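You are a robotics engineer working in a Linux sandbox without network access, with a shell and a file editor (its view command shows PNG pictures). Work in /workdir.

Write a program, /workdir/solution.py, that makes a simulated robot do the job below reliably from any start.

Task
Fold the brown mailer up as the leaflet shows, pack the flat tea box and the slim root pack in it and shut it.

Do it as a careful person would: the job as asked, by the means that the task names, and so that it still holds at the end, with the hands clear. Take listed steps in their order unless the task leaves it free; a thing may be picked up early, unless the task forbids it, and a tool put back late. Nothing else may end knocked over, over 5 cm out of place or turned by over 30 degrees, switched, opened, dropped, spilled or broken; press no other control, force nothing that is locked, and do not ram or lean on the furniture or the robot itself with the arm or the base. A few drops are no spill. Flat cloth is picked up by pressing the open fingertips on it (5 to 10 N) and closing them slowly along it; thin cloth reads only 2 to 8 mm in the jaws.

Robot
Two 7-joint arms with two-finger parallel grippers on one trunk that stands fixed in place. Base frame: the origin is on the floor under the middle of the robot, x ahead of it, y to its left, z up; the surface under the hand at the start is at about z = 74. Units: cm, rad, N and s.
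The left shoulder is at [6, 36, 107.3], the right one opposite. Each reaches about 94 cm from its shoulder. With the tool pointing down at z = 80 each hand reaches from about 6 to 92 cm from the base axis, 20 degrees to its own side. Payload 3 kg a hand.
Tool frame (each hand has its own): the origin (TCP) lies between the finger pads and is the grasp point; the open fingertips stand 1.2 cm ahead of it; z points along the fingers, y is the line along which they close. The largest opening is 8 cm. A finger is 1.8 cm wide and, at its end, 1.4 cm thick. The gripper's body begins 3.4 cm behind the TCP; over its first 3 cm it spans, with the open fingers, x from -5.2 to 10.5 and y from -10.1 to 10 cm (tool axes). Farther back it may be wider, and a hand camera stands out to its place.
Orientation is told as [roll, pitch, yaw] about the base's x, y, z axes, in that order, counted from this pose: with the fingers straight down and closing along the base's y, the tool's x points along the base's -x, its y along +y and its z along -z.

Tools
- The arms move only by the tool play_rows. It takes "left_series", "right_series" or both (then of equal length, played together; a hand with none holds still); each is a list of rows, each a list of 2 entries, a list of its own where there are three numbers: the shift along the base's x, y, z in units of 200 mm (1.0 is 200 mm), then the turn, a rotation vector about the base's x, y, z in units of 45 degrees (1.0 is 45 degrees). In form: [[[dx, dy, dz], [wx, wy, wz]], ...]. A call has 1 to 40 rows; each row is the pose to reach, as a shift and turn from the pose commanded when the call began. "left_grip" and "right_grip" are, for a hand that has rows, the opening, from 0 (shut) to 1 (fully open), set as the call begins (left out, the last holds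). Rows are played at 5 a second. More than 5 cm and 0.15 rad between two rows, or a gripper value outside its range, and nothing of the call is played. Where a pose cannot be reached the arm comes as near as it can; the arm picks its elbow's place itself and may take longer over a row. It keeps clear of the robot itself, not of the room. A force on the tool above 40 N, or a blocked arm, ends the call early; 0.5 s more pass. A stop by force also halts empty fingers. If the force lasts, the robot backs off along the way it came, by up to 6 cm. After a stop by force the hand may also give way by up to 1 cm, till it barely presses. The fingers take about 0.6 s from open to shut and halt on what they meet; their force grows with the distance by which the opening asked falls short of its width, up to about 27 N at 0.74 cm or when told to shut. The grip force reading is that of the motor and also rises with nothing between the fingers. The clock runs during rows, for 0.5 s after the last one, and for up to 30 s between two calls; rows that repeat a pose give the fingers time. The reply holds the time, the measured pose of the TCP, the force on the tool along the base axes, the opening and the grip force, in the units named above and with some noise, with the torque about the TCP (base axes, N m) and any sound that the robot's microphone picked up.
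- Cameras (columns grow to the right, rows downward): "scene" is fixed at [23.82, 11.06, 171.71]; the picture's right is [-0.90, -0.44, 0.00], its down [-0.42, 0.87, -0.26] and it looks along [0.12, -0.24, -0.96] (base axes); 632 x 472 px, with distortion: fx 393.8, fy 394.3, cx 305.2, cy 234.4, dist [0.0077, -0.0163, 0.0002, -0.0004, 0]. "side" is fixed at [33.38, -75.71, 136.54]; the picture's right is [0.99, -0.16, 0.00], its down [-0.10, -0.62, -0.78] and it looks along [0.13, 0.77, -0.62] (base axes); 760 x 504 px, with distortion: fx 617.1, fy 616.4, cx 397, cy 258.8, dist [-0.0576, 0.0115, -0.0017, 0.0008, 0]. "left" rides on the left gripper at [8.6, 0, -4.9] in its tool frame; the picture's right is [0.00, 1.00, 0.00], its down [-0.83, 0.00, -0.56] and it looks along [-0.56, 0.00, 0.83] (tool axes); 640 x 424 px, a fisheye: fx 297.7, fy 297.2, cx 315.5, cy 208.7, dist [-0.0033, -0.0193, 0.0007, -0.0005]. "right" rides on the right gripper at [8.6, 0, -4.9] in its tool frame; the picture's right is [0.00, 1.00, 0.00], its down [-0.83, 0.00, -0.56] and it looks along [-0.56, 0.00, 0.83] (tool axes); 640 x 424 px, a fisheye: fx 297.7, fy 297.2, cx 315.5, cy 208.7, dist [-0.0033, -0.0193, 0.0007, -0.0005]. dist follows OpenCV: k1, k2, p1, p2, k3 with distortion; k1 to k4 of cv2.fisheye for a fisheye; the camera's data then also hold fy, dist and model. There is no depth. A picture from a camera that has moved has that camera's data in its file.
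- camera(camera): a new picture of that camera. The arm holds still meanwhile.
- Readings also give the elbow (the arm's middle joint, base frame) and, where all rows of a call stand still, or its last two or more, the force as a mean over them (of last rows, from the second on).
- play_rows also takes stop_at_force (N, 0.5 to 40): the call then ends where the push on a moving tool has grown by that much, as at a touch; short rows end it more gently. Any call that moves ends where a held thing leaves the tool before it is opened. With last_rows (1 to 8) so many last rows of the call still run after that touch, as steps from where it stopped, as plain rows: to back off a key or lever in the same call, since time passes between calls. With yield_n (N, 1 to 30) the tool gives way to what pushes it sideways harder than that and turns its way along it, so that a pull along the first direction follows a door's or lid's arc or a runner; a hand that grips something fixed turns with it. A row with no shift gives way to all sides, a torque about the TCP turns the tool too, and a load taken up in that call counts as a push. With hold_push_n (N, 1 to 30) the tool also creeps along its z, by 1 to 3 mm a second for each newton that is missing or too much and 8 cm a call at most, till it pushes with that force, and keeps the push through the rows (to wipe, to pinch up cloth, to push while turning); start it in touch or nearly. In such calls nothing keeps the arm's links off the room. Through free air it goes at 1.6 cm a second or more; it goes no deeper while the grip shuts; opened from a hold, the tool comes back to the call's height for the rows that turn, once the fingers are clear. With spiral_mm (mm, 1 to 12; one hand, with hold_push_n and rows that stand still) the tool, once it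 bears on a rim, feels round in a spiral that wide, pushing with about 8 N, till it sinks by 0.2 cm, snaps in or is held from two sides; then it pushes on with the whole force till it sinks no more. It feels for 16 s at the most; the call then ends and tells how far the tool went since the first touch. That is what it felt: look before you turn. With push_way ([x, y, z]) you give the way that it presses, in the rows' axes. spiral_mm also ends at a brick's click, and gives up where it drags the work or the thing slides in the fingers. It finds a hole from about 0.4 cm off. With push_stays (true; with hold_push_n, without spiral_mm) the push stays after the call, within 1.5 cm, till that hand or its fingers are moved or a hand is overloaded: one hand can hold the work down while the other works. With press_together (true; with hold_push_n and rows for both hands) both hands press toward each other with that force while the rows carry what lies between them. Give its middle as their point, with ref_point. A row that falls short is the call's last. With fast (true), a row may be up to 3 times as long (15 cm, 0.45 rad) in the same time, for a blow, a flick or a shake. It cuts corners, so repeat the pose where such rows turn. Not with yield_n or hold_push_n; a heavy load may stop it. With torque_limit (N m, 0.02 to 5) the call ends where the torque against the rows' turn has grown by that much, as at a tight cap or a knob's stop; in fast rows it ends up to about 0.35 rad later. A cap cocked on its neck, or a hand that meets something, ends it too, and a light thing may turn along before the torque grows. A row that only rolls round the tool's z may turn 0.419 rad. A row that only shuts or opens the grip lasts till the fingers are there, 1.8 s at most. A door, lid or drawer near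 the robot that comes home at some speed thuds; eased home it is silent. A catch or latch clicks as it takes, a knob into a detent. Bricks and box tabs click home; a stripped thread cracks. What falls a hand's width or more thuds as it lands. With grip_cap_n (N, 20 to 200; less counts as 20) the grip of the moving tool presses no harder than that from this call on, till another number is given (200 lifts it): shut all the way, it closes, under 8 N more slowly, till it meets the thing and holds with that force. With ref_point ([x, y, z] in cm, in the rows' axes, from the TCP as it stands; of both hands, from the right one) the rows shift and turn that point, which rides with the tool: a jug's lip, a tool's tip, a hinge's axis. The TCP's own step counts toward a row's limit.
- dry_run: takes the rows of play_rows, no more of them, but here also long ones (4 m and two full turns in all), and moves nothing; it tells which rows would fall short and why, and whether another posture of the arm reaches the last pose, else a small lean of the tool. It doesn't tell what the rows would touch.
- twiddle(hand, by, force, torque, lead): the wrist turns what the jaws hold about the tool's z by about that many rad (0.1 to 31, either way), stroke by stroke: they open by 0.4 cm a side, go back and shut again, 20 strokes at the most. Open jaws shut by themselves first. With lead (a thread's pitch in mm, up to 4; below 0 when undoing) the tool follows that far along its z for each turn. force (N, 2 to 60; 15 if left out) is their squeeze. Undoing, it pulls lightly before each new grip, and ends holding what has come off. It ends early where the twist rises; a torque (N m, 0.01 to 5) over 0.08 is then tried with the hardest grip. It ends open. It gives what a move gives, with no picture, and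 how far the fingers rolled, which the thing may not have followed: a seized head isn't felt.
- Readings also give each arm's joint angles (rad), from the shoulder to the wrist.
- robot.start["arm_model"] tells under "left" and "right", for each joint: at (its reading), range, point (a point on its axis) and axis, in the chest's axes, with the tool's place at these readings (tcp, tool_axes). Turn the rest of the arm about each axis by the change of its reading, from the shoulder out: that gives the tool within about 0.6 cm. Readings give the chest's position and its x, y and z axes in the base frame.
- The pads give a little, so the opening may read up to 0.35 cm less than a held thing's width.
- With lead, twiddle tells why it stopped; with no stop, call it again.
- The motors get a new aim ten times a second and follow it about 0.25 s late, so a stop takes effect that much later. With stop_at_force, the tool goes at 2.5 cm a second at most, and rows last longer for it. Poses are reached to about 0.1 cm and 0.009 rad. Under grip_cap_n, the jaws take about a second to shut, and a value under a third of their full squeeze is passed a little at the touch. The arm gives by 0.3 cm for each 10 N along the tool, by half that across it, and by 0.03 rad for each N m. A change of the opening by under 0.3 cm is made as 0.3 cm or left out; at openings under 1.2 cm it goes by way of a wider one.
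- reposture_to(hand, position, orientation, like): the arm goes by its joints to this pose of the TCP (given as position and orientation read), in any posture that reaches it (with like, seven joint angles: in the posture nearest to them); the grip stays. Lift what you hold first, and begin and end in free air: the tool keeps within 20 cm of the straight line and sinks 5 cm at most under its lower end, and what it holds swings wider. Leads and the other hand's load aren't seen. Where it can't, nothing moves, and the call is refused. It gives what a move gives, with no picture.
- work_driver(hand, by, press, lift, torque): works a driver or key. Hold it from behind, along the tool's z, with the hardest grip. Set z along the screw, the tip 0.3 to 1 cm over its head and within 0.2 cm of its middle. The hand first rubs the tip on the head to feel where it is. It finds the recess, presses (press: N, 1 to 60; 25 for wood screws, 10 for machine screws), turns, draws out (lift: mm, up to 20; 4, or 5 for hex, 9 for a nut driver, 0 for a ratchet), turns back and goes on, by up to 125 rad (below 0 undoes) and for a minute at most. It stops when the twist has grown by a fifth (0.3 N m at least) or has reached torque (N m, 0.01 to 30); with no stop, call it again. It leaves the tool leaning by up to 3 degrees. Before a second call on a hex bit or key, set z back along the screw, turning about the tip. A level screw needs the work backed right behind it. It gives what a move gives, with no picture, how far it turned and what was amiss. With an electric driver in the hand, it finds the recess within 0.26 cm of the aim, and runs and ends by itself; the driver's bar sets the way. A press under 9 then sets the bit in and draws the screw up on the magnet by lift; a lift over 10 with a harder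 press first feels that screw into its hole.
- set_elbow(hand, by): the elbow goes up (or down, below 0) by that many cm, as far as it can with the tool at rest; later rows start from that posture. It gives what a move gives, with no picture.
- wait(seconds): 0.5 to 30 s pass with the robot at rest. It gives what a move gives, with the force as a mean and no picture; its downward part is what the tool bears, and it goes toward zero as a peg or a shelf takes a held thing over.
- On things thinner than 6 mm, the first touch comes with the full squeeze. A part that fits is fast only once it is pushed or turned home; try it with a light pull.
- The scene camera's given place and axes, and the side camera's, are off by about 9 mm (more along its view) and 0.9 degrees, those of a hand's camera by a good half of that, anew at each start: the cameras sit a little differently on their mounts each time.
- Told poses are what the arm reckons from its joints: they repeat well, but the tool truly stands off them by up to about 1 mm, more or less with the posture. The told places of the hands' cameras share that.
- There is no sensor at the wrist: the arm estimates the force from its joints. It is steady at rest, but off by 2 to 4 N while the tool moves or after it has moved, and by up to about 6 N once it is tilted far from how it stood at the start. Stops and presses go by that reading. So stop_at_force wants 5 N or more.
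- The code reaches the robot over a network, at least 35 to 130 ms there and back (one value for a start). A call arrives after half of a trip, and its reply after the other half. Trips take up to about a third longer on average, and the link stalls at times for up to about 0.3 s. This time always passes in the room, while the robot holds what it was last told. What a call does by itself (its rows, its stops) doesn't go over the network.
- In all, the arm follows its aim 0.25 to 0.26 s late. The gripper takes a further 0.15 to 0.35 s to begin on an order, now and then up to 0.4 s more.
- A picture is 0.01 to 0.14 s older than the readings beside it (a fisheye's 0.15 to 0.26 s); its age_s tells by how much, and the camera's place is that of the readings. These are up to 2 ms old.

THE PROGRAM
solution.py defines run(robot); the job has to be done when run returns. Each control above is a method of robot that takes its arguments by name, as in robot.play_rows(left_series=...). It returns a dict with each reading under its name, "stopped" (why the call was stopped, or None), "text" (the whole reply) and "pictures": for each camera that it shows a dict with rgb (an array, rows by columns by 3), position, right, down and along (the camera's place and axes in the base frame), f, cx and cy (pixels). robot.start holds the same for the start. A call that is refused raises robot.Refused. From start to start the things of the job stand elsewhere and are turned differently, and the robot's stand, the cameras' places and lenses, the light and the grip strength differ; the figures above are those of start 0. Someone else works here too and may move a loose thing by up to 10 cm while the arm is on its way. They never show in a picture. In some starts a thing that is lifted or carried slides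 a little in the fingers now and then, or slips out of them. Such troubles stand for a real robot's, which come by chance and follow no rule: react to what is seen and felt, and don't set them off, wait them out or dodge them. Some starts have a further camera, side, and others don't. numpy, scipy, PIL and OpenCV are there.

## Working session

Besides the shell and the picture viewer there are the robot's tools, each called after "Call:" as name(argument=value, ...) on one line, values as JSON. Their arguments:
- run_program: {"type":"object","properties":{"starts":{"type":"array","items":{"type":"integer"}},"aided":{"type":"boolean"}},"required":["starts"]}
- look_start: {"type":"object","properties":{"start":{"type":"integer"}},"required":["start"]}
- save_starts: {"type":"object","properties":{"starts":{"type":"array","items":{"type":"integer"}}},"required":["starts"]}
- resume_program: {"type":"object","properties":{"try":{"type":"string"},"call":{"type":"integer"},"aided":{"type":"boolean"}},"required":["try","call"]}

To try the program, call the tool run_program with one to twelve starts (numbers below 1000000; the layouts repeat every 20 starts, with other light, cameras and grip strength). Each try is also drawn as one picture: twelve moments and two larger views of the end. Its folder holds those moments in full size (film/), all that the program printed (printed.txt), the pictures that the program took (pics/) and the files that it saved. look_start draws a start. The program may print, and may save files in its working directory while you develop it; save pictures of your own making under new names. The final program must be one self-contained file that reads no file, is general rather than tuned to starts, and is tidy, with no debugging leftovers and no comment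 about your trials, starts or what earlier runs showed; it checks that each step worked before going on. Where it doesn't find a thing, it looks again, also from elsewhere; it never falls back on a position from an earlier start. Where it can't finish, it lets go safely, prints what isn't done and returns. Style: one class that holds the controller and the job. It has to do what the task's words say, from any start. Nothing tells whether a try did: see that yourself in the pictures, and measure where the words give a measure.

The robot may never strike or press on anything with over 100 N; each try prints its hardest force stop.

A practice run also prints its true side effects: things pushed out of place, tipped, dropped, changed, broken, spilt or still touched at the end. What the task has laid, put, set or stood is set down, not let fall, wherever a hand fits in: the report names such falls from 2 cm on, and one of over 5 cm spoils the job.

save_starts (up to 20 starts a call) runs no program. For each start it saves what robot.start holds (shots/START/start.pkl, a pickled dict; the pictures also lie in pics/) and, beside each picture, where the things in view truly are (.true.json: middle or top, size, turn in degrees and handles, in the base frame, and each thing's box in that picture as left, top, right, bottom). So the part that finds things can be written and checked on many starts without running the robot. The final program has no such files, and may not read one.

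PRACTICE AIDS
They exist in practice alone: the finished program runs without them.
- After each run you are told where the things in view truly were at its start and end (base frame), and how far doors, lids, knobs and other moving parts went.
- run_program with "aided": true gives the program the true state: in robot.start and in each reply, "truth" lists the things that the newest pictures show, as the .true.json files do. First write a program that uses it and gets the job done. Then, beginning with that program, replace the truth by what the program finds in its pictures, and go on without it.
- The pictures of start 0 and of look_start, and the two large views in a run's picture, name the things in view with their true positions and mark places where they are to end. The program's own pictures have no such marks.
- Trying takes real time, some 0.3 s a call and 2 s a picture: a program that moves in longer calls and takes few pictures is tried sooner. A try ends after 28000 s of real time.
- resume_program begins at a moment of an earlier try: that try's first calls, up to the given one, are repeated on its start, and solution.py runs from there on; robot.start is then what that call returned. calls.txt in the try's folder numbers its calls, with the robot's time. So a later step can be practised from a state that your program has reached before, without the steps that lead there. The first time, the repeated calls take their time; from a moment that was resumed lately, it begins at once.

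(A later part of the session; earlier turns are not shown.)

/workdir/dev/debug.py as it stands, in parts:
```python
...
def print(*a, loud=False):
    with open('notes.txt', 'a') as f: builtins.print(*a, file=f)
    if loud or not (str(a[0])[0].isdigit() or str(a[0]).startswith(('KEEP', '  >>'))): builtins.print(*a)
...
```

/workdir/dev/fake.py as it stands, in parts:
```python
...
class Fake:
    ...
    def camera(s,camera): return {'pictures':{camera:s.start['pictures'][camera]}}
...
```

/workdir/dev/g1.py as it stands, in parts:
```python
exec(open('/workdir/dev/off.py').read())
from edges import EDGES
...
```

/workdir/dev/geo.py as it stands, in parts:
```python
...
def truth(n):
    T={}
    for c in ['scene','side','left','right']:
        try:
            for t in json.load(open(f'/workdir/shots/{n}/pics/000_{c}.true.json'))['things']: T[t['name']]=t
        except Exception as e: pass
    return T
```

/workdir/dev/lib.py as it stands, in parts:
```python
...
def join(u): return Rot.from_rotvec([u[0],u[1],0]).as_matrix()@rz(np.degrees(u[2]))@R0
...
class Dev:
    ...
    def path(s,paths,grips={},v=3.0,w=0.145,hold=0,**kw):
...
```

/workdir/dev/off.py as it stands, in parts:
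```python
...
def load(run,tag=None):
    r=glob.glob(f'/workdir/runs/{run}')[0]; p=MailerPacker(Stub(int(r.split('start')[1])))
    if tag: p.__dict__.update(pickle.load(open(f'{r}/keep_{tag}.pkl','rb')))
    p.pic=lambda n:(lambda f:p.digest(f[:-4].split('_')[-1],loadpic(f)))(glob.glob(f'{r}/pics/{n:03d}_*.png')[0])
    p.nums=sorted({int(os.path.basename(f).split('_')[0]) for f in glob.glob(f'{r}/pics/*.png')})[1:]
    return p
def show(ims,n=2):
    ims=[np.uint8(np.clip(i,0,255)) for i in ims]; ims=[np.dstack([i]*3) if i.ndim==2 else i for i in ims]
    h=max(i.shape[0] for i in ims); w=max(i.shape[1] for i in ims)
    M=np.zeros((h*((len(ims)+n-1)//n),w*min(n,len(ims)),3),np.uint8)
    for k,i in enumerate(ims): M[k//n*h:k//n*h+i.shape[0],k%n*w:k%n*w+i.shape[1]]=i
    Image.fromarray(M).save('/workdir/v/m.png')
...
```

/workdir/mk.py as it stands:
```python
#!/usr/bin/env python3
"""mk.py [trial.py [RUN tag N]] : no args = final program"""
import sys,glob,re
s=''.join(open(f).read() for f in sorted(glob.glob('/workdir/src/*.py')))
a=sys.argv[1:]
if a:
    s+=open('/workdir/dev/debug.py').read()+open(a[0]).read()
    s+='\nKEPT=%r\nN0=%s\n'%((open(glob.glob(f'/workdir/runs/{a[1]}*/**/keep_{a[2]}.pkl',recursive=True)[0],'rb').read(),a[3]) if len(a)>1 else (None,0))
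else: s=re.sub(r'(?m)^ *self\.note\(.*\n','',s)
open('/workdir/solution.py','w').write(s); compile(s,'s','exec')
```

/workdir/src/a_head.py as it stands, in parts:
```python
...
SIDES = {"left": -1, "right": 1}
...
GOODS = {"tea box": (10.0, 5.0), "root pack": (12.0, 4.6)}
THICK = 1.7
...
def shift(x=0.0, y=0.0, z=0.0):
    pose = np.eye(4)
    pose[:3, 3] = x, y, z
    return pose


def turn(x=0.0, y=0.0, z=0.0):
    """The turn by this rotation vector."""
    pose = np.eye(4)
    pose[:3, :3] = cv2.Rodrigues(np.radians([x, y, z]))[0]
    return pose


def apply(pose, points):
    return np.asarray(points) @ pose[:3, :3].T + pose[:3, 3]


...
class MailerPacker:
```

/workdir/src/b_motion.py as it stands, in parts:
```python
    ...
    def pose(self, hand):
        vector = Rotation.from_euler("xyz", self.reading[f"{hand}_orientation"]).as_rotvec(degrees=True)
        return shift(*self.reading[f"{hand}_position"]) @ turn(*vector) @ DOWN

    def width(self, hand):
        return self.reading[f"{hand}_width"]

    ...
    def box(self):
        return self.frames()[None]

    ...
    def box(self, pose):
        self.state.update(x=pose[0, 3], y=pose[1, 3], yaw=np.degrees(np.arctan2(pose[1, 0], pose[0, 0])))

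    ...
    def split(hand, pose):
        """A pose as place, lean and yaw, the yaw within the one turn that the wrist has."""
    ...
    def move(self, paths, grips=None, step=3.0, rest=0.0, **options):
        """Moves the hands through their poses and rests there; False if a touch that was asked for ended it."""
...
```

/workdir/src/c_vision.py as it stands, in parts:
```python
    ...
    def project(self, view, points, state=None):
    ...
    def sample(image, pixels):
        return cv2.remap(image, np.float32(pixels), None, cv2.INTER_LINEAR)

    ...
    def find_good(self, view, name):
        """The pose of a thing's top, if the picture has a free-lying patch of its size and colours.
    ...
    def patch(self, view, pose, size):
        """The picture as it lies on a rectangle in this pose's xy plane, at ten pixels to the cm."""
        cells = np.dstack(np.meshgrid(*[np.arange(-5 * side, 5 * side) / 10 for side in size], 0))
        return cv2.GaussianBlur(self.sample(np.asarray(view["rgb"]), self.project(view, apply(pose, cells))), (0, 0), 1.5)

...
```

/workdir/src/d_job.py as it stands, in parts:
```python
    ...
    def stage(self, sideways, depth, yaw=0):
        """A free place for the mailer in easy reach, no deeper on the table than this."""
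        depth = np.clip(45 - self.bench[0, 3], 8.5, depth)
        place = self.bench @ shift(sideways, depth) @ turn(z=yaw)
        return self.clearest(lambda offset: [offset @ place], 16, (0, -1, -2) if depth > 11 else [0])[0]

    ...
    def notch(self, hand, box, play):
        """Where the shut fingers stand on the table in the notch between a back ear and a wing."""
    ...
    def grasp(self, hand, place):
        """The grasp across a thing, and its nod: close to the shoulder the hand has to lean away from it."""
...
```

```bash
cd /workdir; cut -c1-170 runs/063_start0/notes.txt
```

```text
28 measured 2 0.002 1 0 -0 1 e(-0.01,-0.01,-0.2)
KEEP 0 28 46.6
39 measured 2 0.002 3 0 -1 1 e(-0.01,-0.03,0.4)
43 press -0.64 e(-0.01,-0.03,0.4) Fr(2,-3,21)
48 wedged e(-0.02,0.17,0.4) f54 Fr(1,-1,20)
50 front 28 e(-0.02,0.17,0.4) f139 Lfe-8 Rfe-8 Fr(1,-0,20)
59 measured 2 0.002 79 0 -1 2 e(0.04,-0.02,-0.2) f79 Lfe-1 Rfe-1
KEEP 1 59 112.2
67 offer e(-0.07,-0.03,0.7) tilt16 f52
72 creased e(-0.02,-0.84,0.7) tilt35 f88 b-8 l-94 t127
78 press -0.63 e(-0.16,0.17,-0.3) f79 b8 l-12 t90 Fl(1,-4,20)
81 driven e(-0.17,0.07,-0.3) b139 l-110 t47 Lbe-10 Rbe-10 Fl(1,-5,19) Fr(-1,5,4)
93 measured 2 0.001 78 74 -69 71 e(-0.01,-0.05,-0.5) b74 l-69 t71 Lbe-1 Rbe-1
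KEEP 2 93 193.3
99 measured 2 0.002 88 70 -68 71 e(0.01,-0.00,0.3) f88 b71
102 ear e(0.01,-0.00,-0.7) Rfe154
104 rest e(-0.09,0.09,0.3) Rfe86
107 ear e(-0.09,0.09,0.3) Rbe139
109 rest e(0.01,0.10,0.3) b68 Rbe79
112 tipped e(-0.29,0.08,0.3) tilt14 f79 Lo3 Lp4 Li3
116 hem e(-0.01,0.30,1.3) tilt1 f86 Lo1 Lp1 Li1 Ro15 Rp14 Ri25
118 up e(-0.11,0.39,1.3) Rfe89 Rbe89 Ro88 Rp-2 Ri2 Fl(-2,5,7)
123 rest e(0.01,-0.00,-0.7) tilt1 f88 Rfe86 Rbe79 Ro48 Rp1 Ri9
127 drag e(0.01,-0.00,-0.7) b88 Rbe90
136 span e(-0.19,-0.02,0.3) b86 l-76 Rbe82 Fl(-0,-0,16)
139 over e(-0.19,-0.02,0.3) Rfe90 Rbe90 Ro90 Rp68 Ri19 Fl(-2,3,16)
141 down e(-0.19,-0.02,0.3) Rp98 Ri41 Fl(-4,3,17)
  >> 142 292.7 ['stopped in row 6 (right hand): the held thing left the tool; the commanded pose is now the measured one']
143 2.2 2 2.27 77.38 e(-0.19,-0.02,0.3) Ri63 Fl(-3,4,17)
145 1.5 2 1.68 77.42 e(-0.09,-0.01,0.3) Rp79 Ri90 Fl(-2,4,16) Fr(-6,-1,4)
  >> 146 296.4 ['heard: click', 'stopped in row 4 (right hand): the held thing left the tool; the commanded pose is now the measured one']
147 1.1 2 1.05 77.36 e(-0.09,-0.01,0.3) Ri99
149 1.1 1.3 1.05 76.66 e(-0.09,-0.01,0.3) Rp81
151 1.1 1 1.05 76.57 e(-0.09,-0.01,0.3) Rp90 Ri89 Fr(-1,-1,8)
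163 measured 2 0.006 89 87 -74 71 89 90 88 82 91 e(0.06,-0.01,0.3) b88
KEEP 3 163 318.4
169 ear e(0.07,-0.11,0.3) Lfe153
171 rest e(0.06,-0.01,0.3) Lfe86
174 ear e(0.16,0.10,-0.7) Lbe157
176 rest e(0.06,-0.01,0.3) Lbe88
179 tipped e(0.46,0.02,0.3) tilt15
183 hem e(-0.13,-0.02,0.3) tilt1 Lo13 Lp14 Li25
185 up e(-0.03,-0.01,0.3) tilt2 b85 Lfe89 Lo89 Lp-3 Li1 Fr(0,-1,11)
190 rest e(-0.03,-0.01,0.3) tilt1 b89 Lfe86 Lo48 Lp1 Li9
193 over e(0.16,0.00,0.3) Lfe90 Lbe91 Lo90 Lp67 Li19
195 down e(-0.03,-0.01,0.3) Lp99 Li37
197 2.2 2 2.35 77.38 e(-0.03,-0.01,0.3) Li60
199 1.5 2 1.75 77.43 e(-0.03,-0.01,0.3) Lp81 Li87
  >> 200 389.8 ['stopped in row 4 (left hand): the held thing left the tool; the commanded pose is now the measured one']
201 1.1 2 0.93 77.43 e(0.06,-0.01,0.3) Lp71 Li109
  >> 202 391.8 ['heard: click']
203 1.1 1.3 0.95 77.31 e(0.06,-0.01,0.3) Lp80 Li100 Fl(-2,0,20)
205 1.1 1 0.95 77.17 e(0.06,-0.01,0.3) Lp84 Li96 Fl(-3,1,26)
217 measured 2 0.003 89 89 -74 72 83 83 88 84 90 e(0.07,-0.02,0.1) l-74
KEEP 4 217 412.1
219 tea box 0.78 43.25 -32.5 18 e(0.07,-0.02,0.1)
221 tea box 0.96 43.25 -32.75 18 e(0.07,-0.02,0.1)
223 track 0.95 [-0.1  0. ] e(0.07,-0.02,0.1)
228 track 0.85 [0. 0.] e(0.07,-0.02,0.1)
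230 low 4.85 e(-0.03,-0.03,0.1) tilt2
237 measured 2 0.005 89 89 -73 71 e(0.05,-0.08,-0.0)
KEEP 5 237 443.4
239 root pack 0.85 32.0 23.0 15 e(0.05,-0.08,-0.0)
241 root pack 0.83 31.75 23.0 12 e(0.05,-0.08,-0.0)
243 track 0.32 [0.6 0. ] e(0.05,-0.08,-0.0)
pack the root pack: the root pack has been moved
244 trouble e(0.05,-0.08,-0.0)
251 measured 2 0.004 89 89 -73 72 e(0.04,-0.06,0.0)
253 root pack 0.86 32.0 23.0 15 e(0.04,-0.06,0.0)
255 root pack 0.83 31.75 23.0 12 e(0.04,-0.06,0.0)
257 track 0.36 [0.6 0. ] e(0.04,-0.06,0.0)
pack the root pack: the root pack has been moved
258 trouble e(0.04,-0.06,0.0)
265 measured 2 0.004 89 89 -73 72 e(0.04,-0.05,-0.0)
267 root pack 0.85 32.0 23.0 15 e(0.04,-0.05,-0.0)
269 root pack 0.83 31.75 23.0 12 e(0.04,-0.05,-0.0)
271 track 0.34 [0.6 0. ] e(0.04,-0.05,-0.0)
pack the root pack: the root pack has been moved
272 trouble e(0.04,-0.05,-0.0)
279 measured 2 0.004 89 89 -73 72 e(0.04,-0.08,0.0)
281 root pack 0.86 32.0 23.0 15 e(0.04,-0.08,0.0)
283 root pack 0.83 31.75 23.0 12 e(0.04,-0.08,0.0)
285 track 0.34 [0.6 0. ] e(0.04,-0.08,0.0)
pack the root pack: the root pack has been moved
286 trouble e(0.04,-0.08,0.0)
293 measured 2 0.004 89 89 -73 72 e(0.03,-0.07,-0.1)
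FAILED pack the root pack
```

```bash
cd /workdir && cat runs/063_start3/notes.txt; cat dev/lg.py; python3 dev/lg.py 063_start3 22 32; grep -A14 'KEEP 5' runs/063_start7/notes.txt | cut -c1-200
```

```text
28 measured 2 0.001 0 0 -1 1 e(-0.10,0.04,0.4)
KEEP 0 28 47.6
  >> 31 58.5 ['stopped in row 14 (left hand): the force on the tool passed its limit at 40 N (the readings are from after the stop); the commanded pose is now the me']
stand the front wall up: an arm was held up
32 trouble e(-4.62,2.55,-0.6)
41 measured 2 0.001 -0 0 -1 1 e(0.03,0.01,0.1)
EXC ['rest_of_job:1028', 'see_through:1023', 'see_through:950', 'attempt:933', 'act:1021'] ValueError: no retry stand the front wall up
"""lg.py RUN a b [tag]: readings in the box frame"""
import sys,glob,pickle,numpy as np
np.set_printoptions(precision=1,suppress=True,linewidth=200)
r=glob.glob(f'/workdir/runs/{sys.argv[1]}*')[0]
for o in pickle.load(open(r+'/log.pkl','rb')):
    if int(sys.argv[2])<=o['n']<=int(sys.argv[3]):
        print(o['n'],o['t'],*[f"{h[0]} {np.array(o[h+'_position'])} F{np.array(o[h+'_contact_force']).round()} T{np.array(o[h+'_ft_torque'])} w{o[h+'_width']}" for h in ('left','right')])
23 43.6 l [ 47.  40. 101.] F[ 0.  0. -0.] T[-0.1 -0.  -0. ] w7.99 r [ 47.1 -39.9 101. ] F[-1.  1.  0.] T[-0.3 -0.1  0. ] w7.99
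24 45.7 l [ 47.  40. 101.] F[ 0.  0. -1.] T[-0.1  0.1  0. ] w7.99 r [ 47. -40. 101.] F[ 0.  1. -0.] T[-0.3  0.   0.1] w7.99
25 47.6 l [ 47.  40. 101.] F[ 0.  0. -1.] T[-0.2 -0.  -0. ] w7.99 r [ 47. -40. 101.] F[0. 1. 1.] T[-0.2  0.   0. ] w7.99
29 53.6 l [42.  21.3 76.4] F[ 1. -0. -3.] T[ 0.   0.2 -0.1] w0.0 r [64.5 13.7 76.5] F[-1.  2. -0.] T[-0.4 -0.2  0.1] w0.0
30 55.2 l [42.1 21.3 75.3] F[ 2. -2. -1.] T[0.1 0.3 0.2] w0.0 r [64.5 13.7 75.3] F[-0.  1.  1.] T[-0.2 -0.1  0.1] w0.0
31 58.5 l [39.1 26.5 75.3] F[-4. -0. -3.] T[ 0.1  0.2 -0. ] w0.71 r [59.4 17.7 75.3] F[ 5. -1.  0.] T[-0.2 -0.1  0. ] w0.0
KEEP 5 247 478.5
249 root pack 0.86 42.25 33.25 45 e(-0.00,-0.05,0.6)
251 root pack 0.85 42.25 33.5 45 e(-0.00,-0.05,0.6) f91
253 track 0.83 [0. 0.] e(-0.00,-0.05,0.6)
  >> 257 497.5 ['stopped in row 7 (left hand): the held thing left the tool; the commanded pose is now the measured one']
259 track 0.70 [-2.6 -0.9] e(-0.00,-0.05,0.6) f89
pack the root pack: the root pack has slipped
262 trouble e(-0.00,-0.05,0.6) f91
269 measured 2 0.010 90 88 -73 72 e(0.00,-0.05,0.5)
271 root pack 0.87 42.75 28.5 39 e(0.00,-0.05,0.5)
273 root pack 0.84 43.0 28.75 39 e(0.00,-0.05,0.5) f89
275 track 0.82 [0. 0.] e(0.00,-0.05,0.5)
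280 track 0.57 [-0.1 -0.1] e(0.00,-0.05,0.5)
282 low 4.54 e(0.00,-0.05,0.5)
289 measured 2 0.003 90 88 -72 72 e(0.01,0.02,-0.2)
```

```bash
cd /workdir && ls runs/063_start3/film runs/063_start3/pics; cat dev/mont.py; cat dev/off.py; sed -n 29,33p runs/063_start3/calls.txt | cut -c1-300
```

```text
runs/063_start3/film:
00_0s.png
01_8s.png
02_14s.png
03_14s.png
04_27s.png
05_33s.png
06_46s.png
07_48s.png
08_59s.png
09_66s.png
10_73s.png
11_74s.png

runs/063_start3/pics:
000_left.json
000_left.png
000_right.json
000_right.png
000_scene.json
000_scene.png
000_side.json
000_side.png
007_scene.json
007_scene.png
008_scene.json
008_scene.png
009_left.json
009_left.png
010_right.json
010_right.png
012_left.json
012_left.png
015_left.json
015_left.png
017_left.json
017_left.png
023_right.json
023_right.png
025_right.json
025_right.png
028_right.json
028_right.png
033_scene.json
033_scene.png
034_left.json
034_left.png
035_right.json
035_right.png
040_scene.json
040_scene.png
049_scene.json
049_scene.png
050_left.json
050_left.png
051_right.json
051_right.png
import sys,glob
from PIL import Image
run=glob.glob('/workdir/runs/'+sys.argv[1]+'*')[0]; ims=[]
for a in sys.argv[2:]:
    n,*c=a.split(':'); im=Image.open(sorted(glob.glob(f'{run}/pics/*{n}*.png')+glob.glob(f'{run}/film/{n}*.png')+glob.glob(f'{run}/{n}*.png'))[0]).convert('RGB')
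    if c: im=im.crop(tuple(map(int,c[0].split(','))))
    k=400/im.height; ims.append(im.resize((int(im.width*k),400),Image.LANCZOS))
n=3 if len(ims) in (3,5,6,9) else 2; w=max(i.width for i in ims)
M=Image.new('RGB',(w*min(n,len(ims)),400*((len(ims)+n-1)//n)))
for i,im in enumerate(ims): M.paste(im,(i%n*w,i//n*400))
M.save('/workdir/v/m.png')
import sys,time,glob,os; sys.path.insert(0,'/workdir/dev')
from geo import pickle,truth,Image,loadpic
exec(''.join(open(f).read() for f in sorted(glob.glob('/workdir/src/*.py'))))
np.set_printoptions(precision=2,suppress=True,linewidth=200)
class Stub:
    Refused=KeyError
    def __init__(s,n): s.start=pickle.load(open(f'/workdir/shots/{n%20}/start.pkl','rb'))
def load(run,tag=None):
    r=glob.glob(f'/workdir/runs/{run}')[0]; p=MailerPacker(Stub(int(r.split('start')[1])))
    if tag: p.__dict__.update(pickle.load(open(f'{r}/keep_{tag}.pkl','rb')))
    p.pic=lambda n:(lambda f:p.digest(f[:-4].split('_')[-1],loadpic(f)))(glob.glob(f'{r}/pics/{n:03d}_*.png')[0])
    p.nums=sorted({int(os.path.basename(f).split('_')[0]) for f in glob.glob(f'{r}/pics/*.png')})[1:]
    return p
def show(ims,n=2):
    ims=[np.uint8(np.clip(i,0,255)) for i in ims]; ims=[np.dstack([i]*3) if i.ndim==2 else i for i in ims]
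    h=max(i.shape[0] for i in ims); w=max(i.shape[1] for i in ims)
    M=np.zeros((h*((len(ims)+n-1)//n),w*min(n,len(ims)),3),np.uint8)
    for k,i in enumerate(ims): M[k//n*h:k//n*h+i.shape[0],k%n*w:k%n*w+i.shape[1]]=i
    Image.fromarray(M).save('/workdir/v/m.png')
def overlay(p,v):
    im=np.array(v['rgb']).copy()
    for r in p.rims(): cv2.polylines(im,[np.rint(p.project(v,r[:,:,0].mean(1))*8).astype(np.int32,order='C')],True,(0,0,255),1,cv2.LINE_AA,3)
    return im
29 53.6 s play_rows
30 55.2 s play_rows
31 58.5 s play_rows
32 58.6 s camera
33 61.0 s play_rows
```

View /workdir/runs/063_start3/film.png

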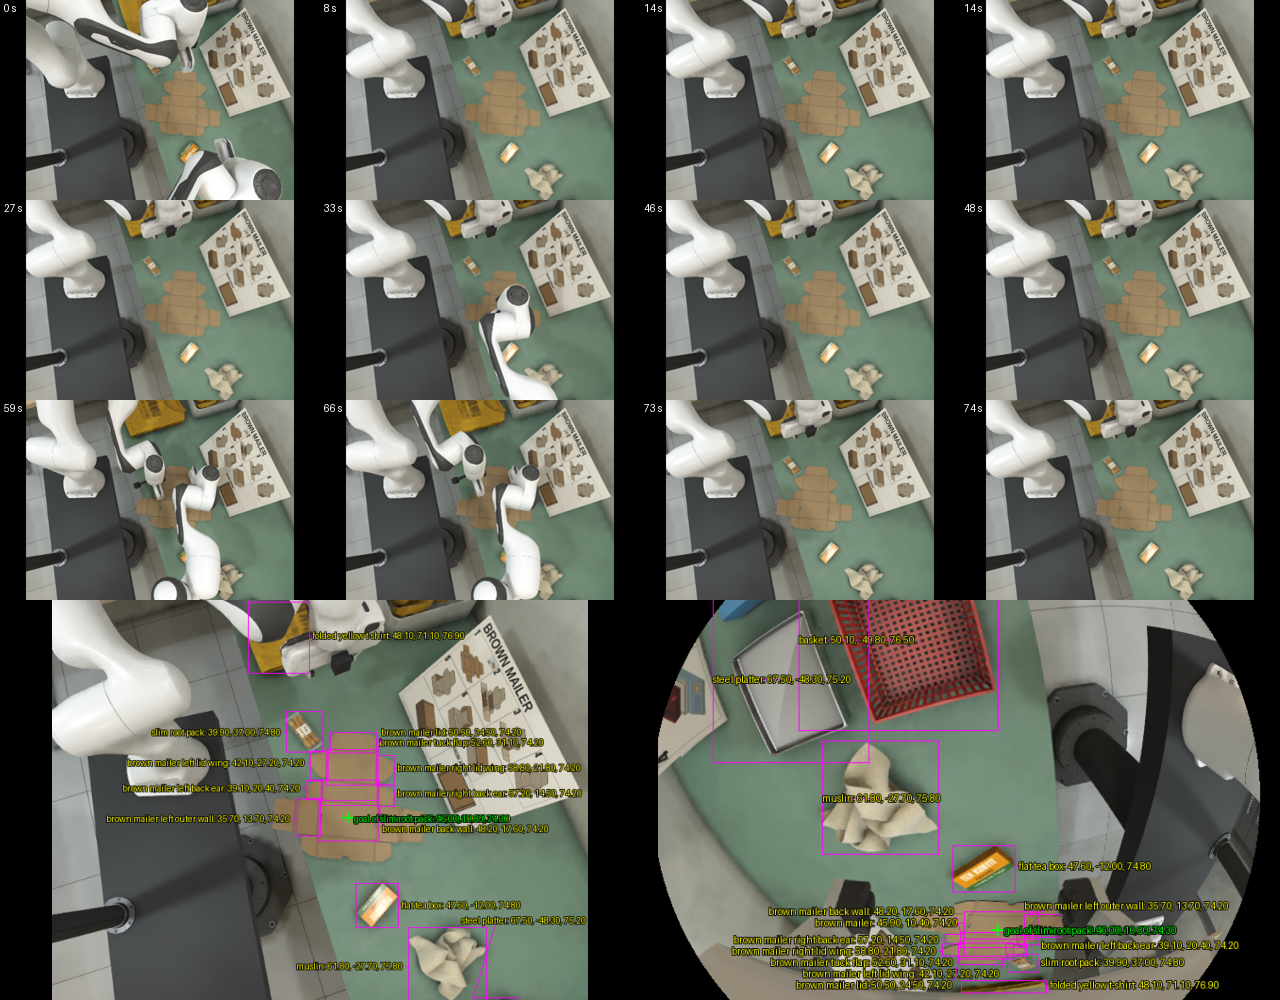

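```bash
cd /workdir && python3 dev/mont.py 063_start3 034_left 033_scene:230,90,520,360
```

```text
(no output)
```

View /workdir/v/m.png

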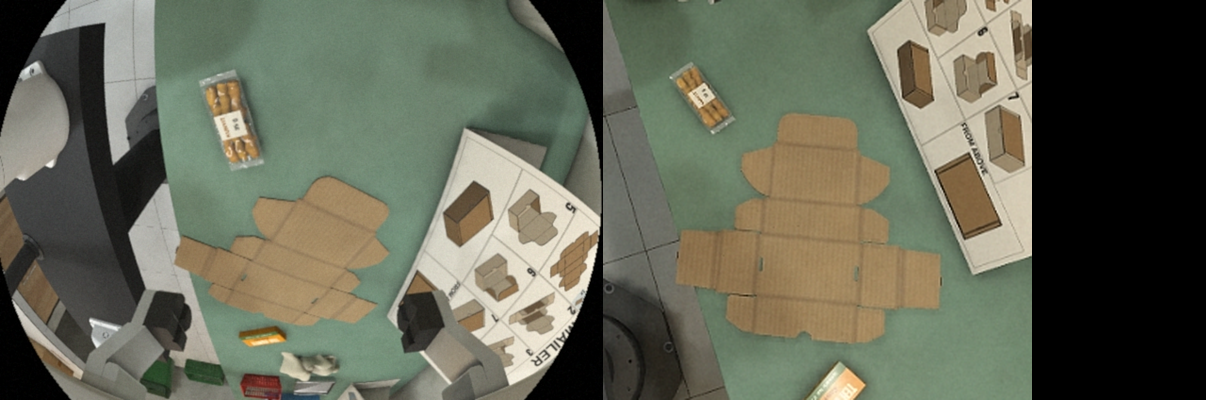

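```bash
cd /workdir && python3 dev/mont.py 063_start3 040_scene:230,110,440,300; cat > dev/t4.py <<'E'
def trial(d):
    for h in SIDES: d.aim[h]=d.notch(h,d.box,0.7)
    d.aim={h:d.pose(h) for h in SIDES} if 0 else d.aim
    place = np.linalg.inv(d.bench) @ d.box
    goal=d.stage(place[0, 3], 8.5)
    way=d.way(goal)
    rows=d.rows({h:[d.notch(h,b,0.25) for b in way] for h in SIDES},0.8)
    print('n',len(rows['left']))
    for i in range(0,18,2):
        d.move({h:rows[h][i:i+2] for h in SIDES},step=0.8)
        d.robot.camera(camera='left')
        m=d.robot.truth.get('brown mailer',{})
        print('r',i+2,d.reading['left_position'],d.reading['left_contact_force'],d.width('left'),m.get('centre'),m.get('yaw'))
E
./mk.py dev/t4.py 063_start3 0 30
```

```text
(no output)
```

View /workdir/v/m.png

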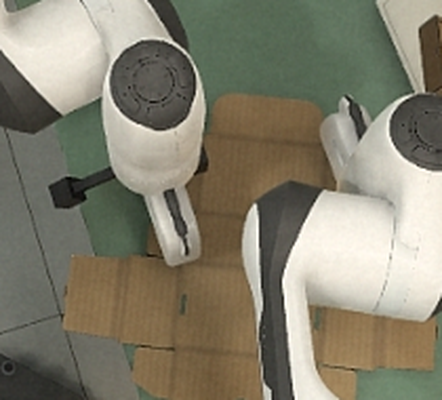

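Call:
resume_program(try="063_start3", call=30, aided=true)

```text
start 3: the program ran to its end; ended at 66 s after 19 calls; force stops 0; side effects: none; picture: runs/064_start3/film.png
truly, at the start (base frame, cm): brown mailer middle [49.5, 6.9, 74.1], turned -18.0 degrees; flat tea box middle [47.6, -12.0, 74.8], turned -146.0 degrees; brown mailer inside top [49.7, 7.3, 74.3], turned -18.0 degrees; slim root pack middle [39.8, 36.9, 74.8], turned 113.0 degrees; muslin middle [61.8, -27.7, 75.8], its own corners [[71.1, -28.2, 74.5], [66.5, -22.0, 74.1], [53.3, -22.0, 74.1], [59.5, -37.7, 74.1]], 23% lying open; brown mailer right front ear middle [56.2, -3.1, 74.1], turned to -0.0 degrees (shut 90.0, open 0.0); brown mailer left lid wing middle [45.9, 23.7, 74.1], turned to 0.0 degrees (shut 90.0, open 0.0); brown mailer tuck flap middle [56.4, 27.6, 74.1], turned to -0.0 degrees (shut 90.0, open 0.0); brown mailer front wall middle [47.2, -0.2, 74.1], turned to 0.0 degrees (shut 90.0, open 0.0); brown mailer lid middle [54.2, 21.0, 74.1], turned to -0.0 degrees (shut 90.0, open 0.0); brown mailer right wall top middle [62.7, 2.5, 74.1], turned to -0.0 degrees (shut 90.0, open 0.0); brown mailer right outer wall middle [59.7, 3.5, 74.1], turned to -0.0 degrees (shut 90.0, open 0.0); brown mailer right inner wall middle [65.7, 1.5, 74.1], turned to -0.0 degrees (shut 90.0, open 0.0); brown mailer left back ear middle [42.9, 16.8, 74.1], turned to 0.0 degrees (shut 90.0, open 0.0); brown mailer back wall middle [51.9, 14.0, 74.1], turned to -0.0 degrees (shut 90.0, open 0.0); brown mailer right lid wing middle [62.5, 18.2, 74.1], turned to 0.0 degrees (shut 90.0, open 0.0)
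truly, at the end (base frame, cm): brown mailer middle [45.4, 11.0, 74.2], turned -35.0 degrees; flat tea box middle [47.6, -12.0, 74.8], turned -146.0 degrees; brown mailer inside top [45.6, 11.3, 74.3], turned -35.0 degrees; slim root pack middle [39.8, 36.9, 74.8], turned 113.0 degrees; brown mailer left lid wing middle [46.7, 28.1, 74.2], turned to -0.0 degrees (shut 90.0, open 0.0); brown mailer right back ear middle [57.4, 11.5, 74.2], turned to 0.0 degrees (shut 90.0, open 0.0); brown mailer right lid wing middle [61.1, 18.1, 74.2], turned to 0.0 degrees (shut 90.0, open 0.0); brown mailer left back ear middle [41.8, 22.4, 74.2], turned to 0.0 degrees (shut 90.0, open 0.0); brown mailer right outer wall middle [54.2, 4.8, 74.2], turned to -0.0 degrees (shut 90.0, open 0.0); brown mailer back wall middle [49.7, 17.1, 74.2], turned to -0.0 degrees (shut 90.0, open 0.0); brown mailer lid middle [53.9, 23.1, 74.2], turned to 0.0 degrees (shut 90.0, open 0.0); brown mailer right wall top middle [56.8, 3.0, 74.2], turned to 0.0 degrees (shut 90.0, open 0.0); brown mailer left outer wall middle [36.6, 17.1, 74.2], turned to -0.0 degrees (shut 90.0, open 0.0); brown mailer right inner wall middle [59.3, 1.2, 74.2], turned to 0.0 degrees (shut 90.0, open 0.0); brown mailer left wall top middle [34.0, 18.9, 74.2], turned to 0.0 degrees (shut 90.0, open 0.0); brown mailer left inner wall middle [31.5, 20.7, 74.2], turned to -0.0 degrees (shut 90.0, open 0.0)
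truly, parts that move: brown mailer right front ear turns from 90 (shut) to 0 (open) degrees: -0 at the start, -0 to -0 on the way, -0 at the end; brown mailer left lid wing turns from 90 (shut) to 0 (open) degrees: 0 at the start, 0 to 0 on the way, -0 at the end; brown mailer tuck flap turns from 90 (shut) to 0 (open) degrees: -0 at the start, -0 to -0 on the way, -0 at the end; brown mailer front wall turns from 90 (shut) to 0 (open) degrees: 0 at the start, 0 to 0 on the way, 0 at the end; brown mailer lid turns from 90 (shut) to 0 (open) degrees: -0 at the start, -0 to -0 on the way, 0 at the end; brown mailer right wall top turns from 90 (shut) to 0 (open) degrees: -0 at the start, -0 to -0 on the way, 0 at the end; brown mailer right outer wall turns from 90 (shut) to 0 (open) degrees: -0 at the start, -0 to -0 on the way, -0 at the end; brown mailer right inner wall turns from 90 (shut) to 0 (open) degrees: -0 at the start, -0 to -0 on the way, 0 at the end
n 43
r 2 [42.17, 21.56, 75.28] [0.0, -1.8, -2.2] 0.0 [49.6, 7.0, 74.1] -18.0
r 4 [41.06, 22.69, 75.3] [0.8, -2.5, -2.7] 0.0 [49.1, 7.6, 74.2] -15.0
r 6 [40.02, 23.82, 75.28] [0.2, -0.2, -1.9] 0.0 [48.0, 8.7, 74.2] -15.0
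r 8 [38.99, 24.96, 75.27] [1.0, 0.1, -1.7] 0.0 [46.9, 9.9, 74.2] -15.0
r 10 [37.91, 26.08, 75.29] [-0.6, 0.1, -0.7] 0.0 [46.0, 10.9, 74.2] -15.0
r 12 [39.31, 26.56, 75.29] [-1.7, -0.2, -2.9] 0.0 [45.9, 10.9, 74.1] -20.0
r 14 [40.7, 26.95, 75.3] [0.5, -1.0, -1.6] 0.0 [45.7, 10.9, 74.2] -25.0
r 16 [42.13, 27.39, 75.28] [0.9, 0.7, -0.1] 0.0 [45.5, 10.9, 74.2] -30.0
r 18 [43.43, 27.59, 75.28] [-0.1, -0.6, -0.4] 0.0 [45.4, 11.0, 74.2] -35.0
```

```bash
cd /workdir && ls runs/063_start0/pics | grep png | tail -32 | tr '\n' ' '; cat > dev/k5.py <<'E'
exec(open('/workdir/dev/off.py').read())
MailerPacker.note=lambda s,*a:print(*a)
p=load('063_start0','5')
L=[int(os.path.basename(f)[:3]) for f in sorted(glob.glob('/workdir/runs/063_start0/pics/*left.png'))][-3:]
a,b=p.pic(L[0]),p.pic(L[1])
place=p.find_good(a,'root pack')
f=p.patch(a,place,(17,9.6)); g=p.patch(b,place,(17,9.6))
show([a['rgb'],b['rgb'],cv2.resize(f,None,fx=3,fy=3),cv2.resize(g,None,fx=3,fy=3)])
E
python3 dev/k5.py
```

```text
263_right.png 269_scene.png 270_left.png 271_right.png 273_scene.png 275_left.png 277_left.png 278_scene.png 283_scene.png 284_left.png 285_right.png 287_scene.png 289_left.png 291_left.png 292_scene.png 297_scene.png 298_left.png 299_right.png 301_scene.png 303_left.png 305_left.png 306_scene.png 311_scene.png 312_left.png 313_right.png 315_scene.png 317_left.png 319_left.png 320_scene.png 325_scene.png 326_left.png 327_right.png root pack 0.83 31.75 23.0 12
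```

View /workdir/v/m.png

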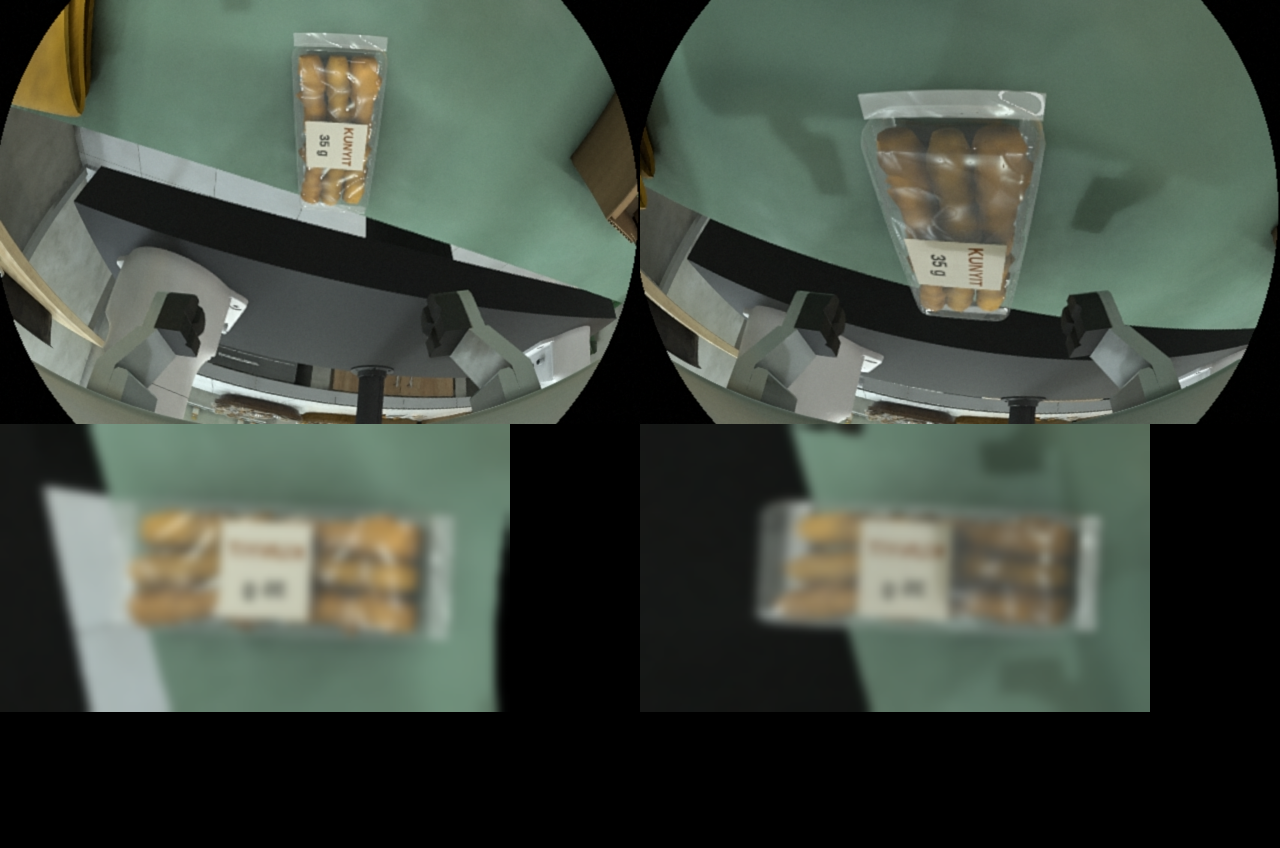

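```bash
cd /workdir && cat > dev/k5.py <<'E'
exec(open('/workdir/dev/off.py').read())
MailerPacker.note=lambda s,*a:None
def feats(p,v,pose,size,kind):
    cells = np.dstack(np.meshgrid(*[np.arange(-side/2, side/2+0.01, 0.2) for side in size], 0))
    rgb=cv2.GaussianBlur(np.float32(v['rgb']),(0,0),0.9)
    l=np.log(cv2.GaussianBlur(p.sample(rgb,p.project(v,apply(pose,cells))),(0,0),1)+8)
    if kind==0: return np.exp(l)
    if kind==1: return l-l.mean(2,keepdims=True)
    if kind==2: return l-0.7*l.mean(2,keepdims=True)
    if kind==3: return l-cv2.GaussianBlur(l.mean(2),(0,0),3)[...,None]
def track(p,v,face,pose,kind,size,reach=3,yaws=(0,)):
    best=[]
    for y in yaws:
        _,s,_,sp=cv2.minMaxLoc(cv2.matchTemplate(feats(p,v,pose@turn(z=y),np.add(size,2*reach),kind),face,cv2.TM_CCOEFF_NORMED))
        best.append((s,*(np.array(sp)*0.2-reach),y))
    return '%.2f(%.1f,%.1f,%d)'%max(best)
for run in ('063_start0','063_start14','063_start7'):
    p=load(run,'5'); r='/workdir/runs/'+run
    calls=[l.split() for l in open(r+'/calls.txt')]; cams=[int(c[0]) for c in calls if c[3]=='camera']
    pics=[n for n in p.nums]
    assert len(pics)==len(cams),(len(pics),len(cams))
    P=dict(zip(cams,pics)); log={o['n']:o for o in pickle.load(open(r+'/log.pkl','rb'))}
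    L=[l.split() for l in open(r+'/notes.txt')]
    for i,l in enumerate(L):
        if l[1] in('tea','root') and L[i+1][1]=='track' and int(l[0])<276:
            name=' '.join(l[1:3]); n=int(l[0]); a=p.pic(P[n]); place=p.find_good(a,name); h=a['camera']; size=(GOODS[name][0]-2,GOODS[name][1]-0.6)
            nod=p.grasp(h,place)[1]; top=turn(y=nod)@shift(z=2.05-THICK)
            later=[c for c in cams if c>n][:4]
            for kind in range(4):
                face=feats(p,a,place,size,kind); out=[track(p,p.pic(P[later[0]]),face,place,kind,size)]
                if p.pic(P[later[1]])['camera']==h:
                    p.reading=log[later[1]-1]; g=p.pose(h); rel=np.linalg.inv(g)@place
                    c=p.pic(P[later[1]]); out.append(track(p,c,face,place,kind,size)); f2=feats(p,c,place,size,kind)
                    p.reading=log[later[2]-1]; d=p.pic(P[later[2]]); out+=[track(p,d,f,p.pose(h)@rel,kind,size) for f in (face,f2)]
                    sc=[c for c in cams if c>later[2] and p.pic(P[c])['camera']=='scene'][0]
                    out.append('box '+track(p,p.pic(P[sc]),face,p.box@shift(z=2+1.7*(name!='tea box')),kind,size,10,range(0,360,10)))
                print(run[9:],name[:3],kind,*out)
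E
python3 dev/k5.py
```

```text
0 tea 0 0.94(0.0,0.0,0) 0.86(0.0,0.0,0) 0.89(0.0,0.0,0) 0.86(-0.2,0.0,0) box 0.75(-1.0,2.4,0)
0 tea 1 0.98(0.0,0.0,0) 0.91(0.2,0.0,0) 0.95(0.2,0.0,0) 0.96(0.0,0.0,0) box 0.73(-0.2,-0.2,180)
0 tea 2 0.98(0.0,0.0,0) 0.90(0.2,0.0,0) 0.93(0.0,0.0,0) 0.94(0.0,0.0,0) box 0.67(-0.2,0.0,180)
0 tea 3 0.96(0.0,0.0,0) 0.89(0.0,-0.2,0) 0.92(0.0,-0.2,0) 0.92(0.0,0.0,0) box 0.56(0.0,-0.4,180)
0 roo 0 0.43(0.6,0.0,0)
0 roo 1 0.82(0.4,0.0,0)
0 roo 2 0.56(0.6,0.0,0)
0 roo 3 0.43(0.4,0.0,0)
0 roo 0 0.45(0.6,0.0,0)
0 roo 1 0.82(0.4,0.0,0)
0 roo 2 0.58(0.6,0.0,0)
0 roo 3 0.43(0.4,0.0,0)
0 roo 0 0.43(0.4,0.0,0)
0 roo 1 0.82(0.4,0.0,0)
0 roo 2 0.57(0.4,0.0,0)
0 roo 3 0.44(0.2,0.0,0)
14 tea 0 0.34(0.0,0.0,0) 0.34(3.0,0.0,0) 0.44(-2.6,2.0,0) 0.80(0.2,0.2,0) box 0.56(-0.2,-0.2,180)
14 tea 1 0.62(0.0,0.2,0) 0.67(-1.0,0.0,0) 0.83(0.0,0.0,0) 0.86(0.4,0.0,0) box 0.81(-0.2,-0.2,180)
14 tea 2 0.52(-0.2,0.2,0) 0.54(-1.0,0.0,0) 0.66(0.0,0.0,0) 0.84(0.4,0.0,0) box 0.76(-0.2,-0.2,180)
14 tea 3 0.60(0.0,0.0,0) 0.55(-1.2,-0.2,0) 0.74(0.0,0.0,0) 0.73(0.2,0.0,0) box 0.71(-0.2,-0.4,180)
14 roo 0 0.88(0.0,0.0,0) 0.51(0.0,0.0,0) 0.37(0.0,0.0,0) 0.85(0.0,0.0,0) box 0.86(0.2,-0.2,180)
14 roo 1 0.92(0.2,0.0,0) 0.85(0.2,0.0,0) 0.85(0.4,0.0,0) 0.95(0.0,0.0,0) box 0.88(0.0,0.0,180)
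14 roo 2 0.89(0.2,0.0,0) 0.72(0.2,0.0,0) 0.66(0.2,0.0,0) 0.91(0.0,0.0,0) box 0.83(0.0,-0.2,180)
14 roo 3 0.76(0.0,0.0,0) 0.44(0.0,-0.2,0) 0.48(0.0,0.0,0) 0.77(0.0,0.0,0) box 0.65(0.0,-0.2,180)
7 tea 0 0.91(0.0,0.0,0) 0.69(0.0,0.0,0) 0.84(0.0,0.0,0) 0.87(0.0,0.0,0) box 0.91(0.2,-0.2,180)
7 tea 1 0.90(0.0,0.0,0) 0.80(0.2,-0.2,0) 0.90(0.0,0.0,0) 0.95(0.0,0.0,0) box 0.92(0.2,-0.4,180)
7 tea 2 0.89(0.0,0.0,0) 0.78(0.2,-0.2,0) 0.88(0.0,0.0,0) 0.94(0.0,0.0,0) box 0.88(0.2,-0.2,180)
7 tea 3 0.89(0.0,0.0,0) 0.81(0.0,-0.2,0) 0.86(0.0,-0.2,0) 0.92(0.0,0.0,0) box 0.84(0.2,-0.4,180)
7 roo 0 0.85(0.0,0.0,0) 0.54(0.0,0.0,0) 0.46(-2.4,2.4,0) 0.73(-2.2,1.0,0) box 0.55(-0.2,1.6,270)
7 roo 1 0.84(0.2,0.0,0) 0.76(0.4,0.0,0) 0.28(-3.0,-1.8,0) 0.29(-3.0,3.0,0) box 0.57(-9.4,-7.2,200)
7 roo 2 0.81(0.0,0.0,0) 0.64(0.2,0.0,0) 0.36(-2.4,2.2,0) 0.52(-2.2,1.2,0) box 0.43(-9.6,4.8,250)
7 roo 3 0.66(0.0,0.0,0) 0.35(0.2,0.2,0) 0.29(0.2,0.0,0) 0.20(2.4,3.0,0) box 0.35(7.2,9.6,10)
7 roo 0 0.86(0.0,0.0,0) 0.59(0.0,0.0,0) 0.34(-3.0,-1.2,0) 0.63(0.0,0.0,0) box 0.87(0.2,-0.2,180)
7 roo 1 0.86(0.2,0.0,0) 0.80(0.4,0.0,0) 0.78(0.4,0.0,0) 0.84(0.0,0.0,0) box 0.88(0.0,0.0,180)
7 roo 2 0.82(0.2,0.0,0) 0.66(0.2,0.0,0) 0.58(0.2,0.0,0) 0.74(0.0,0.0,0) box 0.84(0.2,-0.2,180)
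7 roo 3 0.63(0.0,0.0,0) 0.39(0.2,-0.4,0) 0.44(0.0,-0.2,0) 0.56(0.0,0.0,0) box 0.64(0.2,-0.2,180)
```

```bash
cd /workdir && grep -n -A6 'KEEP 4' runs/063_start14/notes.txt | cut -c1-80; cat > dev/pc.py <<'E'
"""pc.py RUN call[:l,t,r,b] ... : montage of pictures by call number"""
import sys,glob,os,subprocess
r=glob.glob('/workdir/runs/'+sys.argv[1]+'*')[0]
cams=[int(c[0]) for c in map(str.split,open(r+'/calls.txt')) if c[3]=='camera']
pics=sorted(os.path.basename(f)[:-4] for f in glob.glob(r+'/pics/*.png') if not os.path.basename(f).startswith('000'))
P=dict(zip(cams[::-1],pics[::-1]))
def f(a):
    n,*c=a.split(':'); n=max(k for k in P if k<=int(n)); return ':'.join([P[n],*c])
subprocess.run(['python3','/workdir/dev/mont.py',sys.argv[1],*map(f,sys.argv[2:])])
E
python3 dev/pc.py 063_start14 $(grep -A3 'KEEP 4' runs/063_start14/notes.txt | tail -2 | cut -d' ' -f1) $(( $(grep -A3 'KEEP 4' runs/063_start14/notes.txt | tail -1 | cut -d' ' -f1)+3 )) $(grep -A5 'KEEP 4' runs/063_start14/notes.txt | tail -1 | cut -d' ' -f1)
```

```text
60:KEEP 4 228 430.0
61-230 tea box 0.95 35.25 -33.25 150 e(0.07,0.02,0.2)
62-232 tea box 0.87 35.25 -33.25 147 e(0.07,0.02,0.2)
63-234 track 0.51 [0.  0.1] e(0.07,0.02,0.2)
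64-239 track 0.78 [-0.1  0.1] e(0.07,0.02,0.2)
65-241 low 4.92 e(0.07,0.02,0.2) b87 l-74 Fr(0,-1,11)
66-249 measured 2 0.006 90 88 -72 72 e(0.09,-0.00,-0.1)
```

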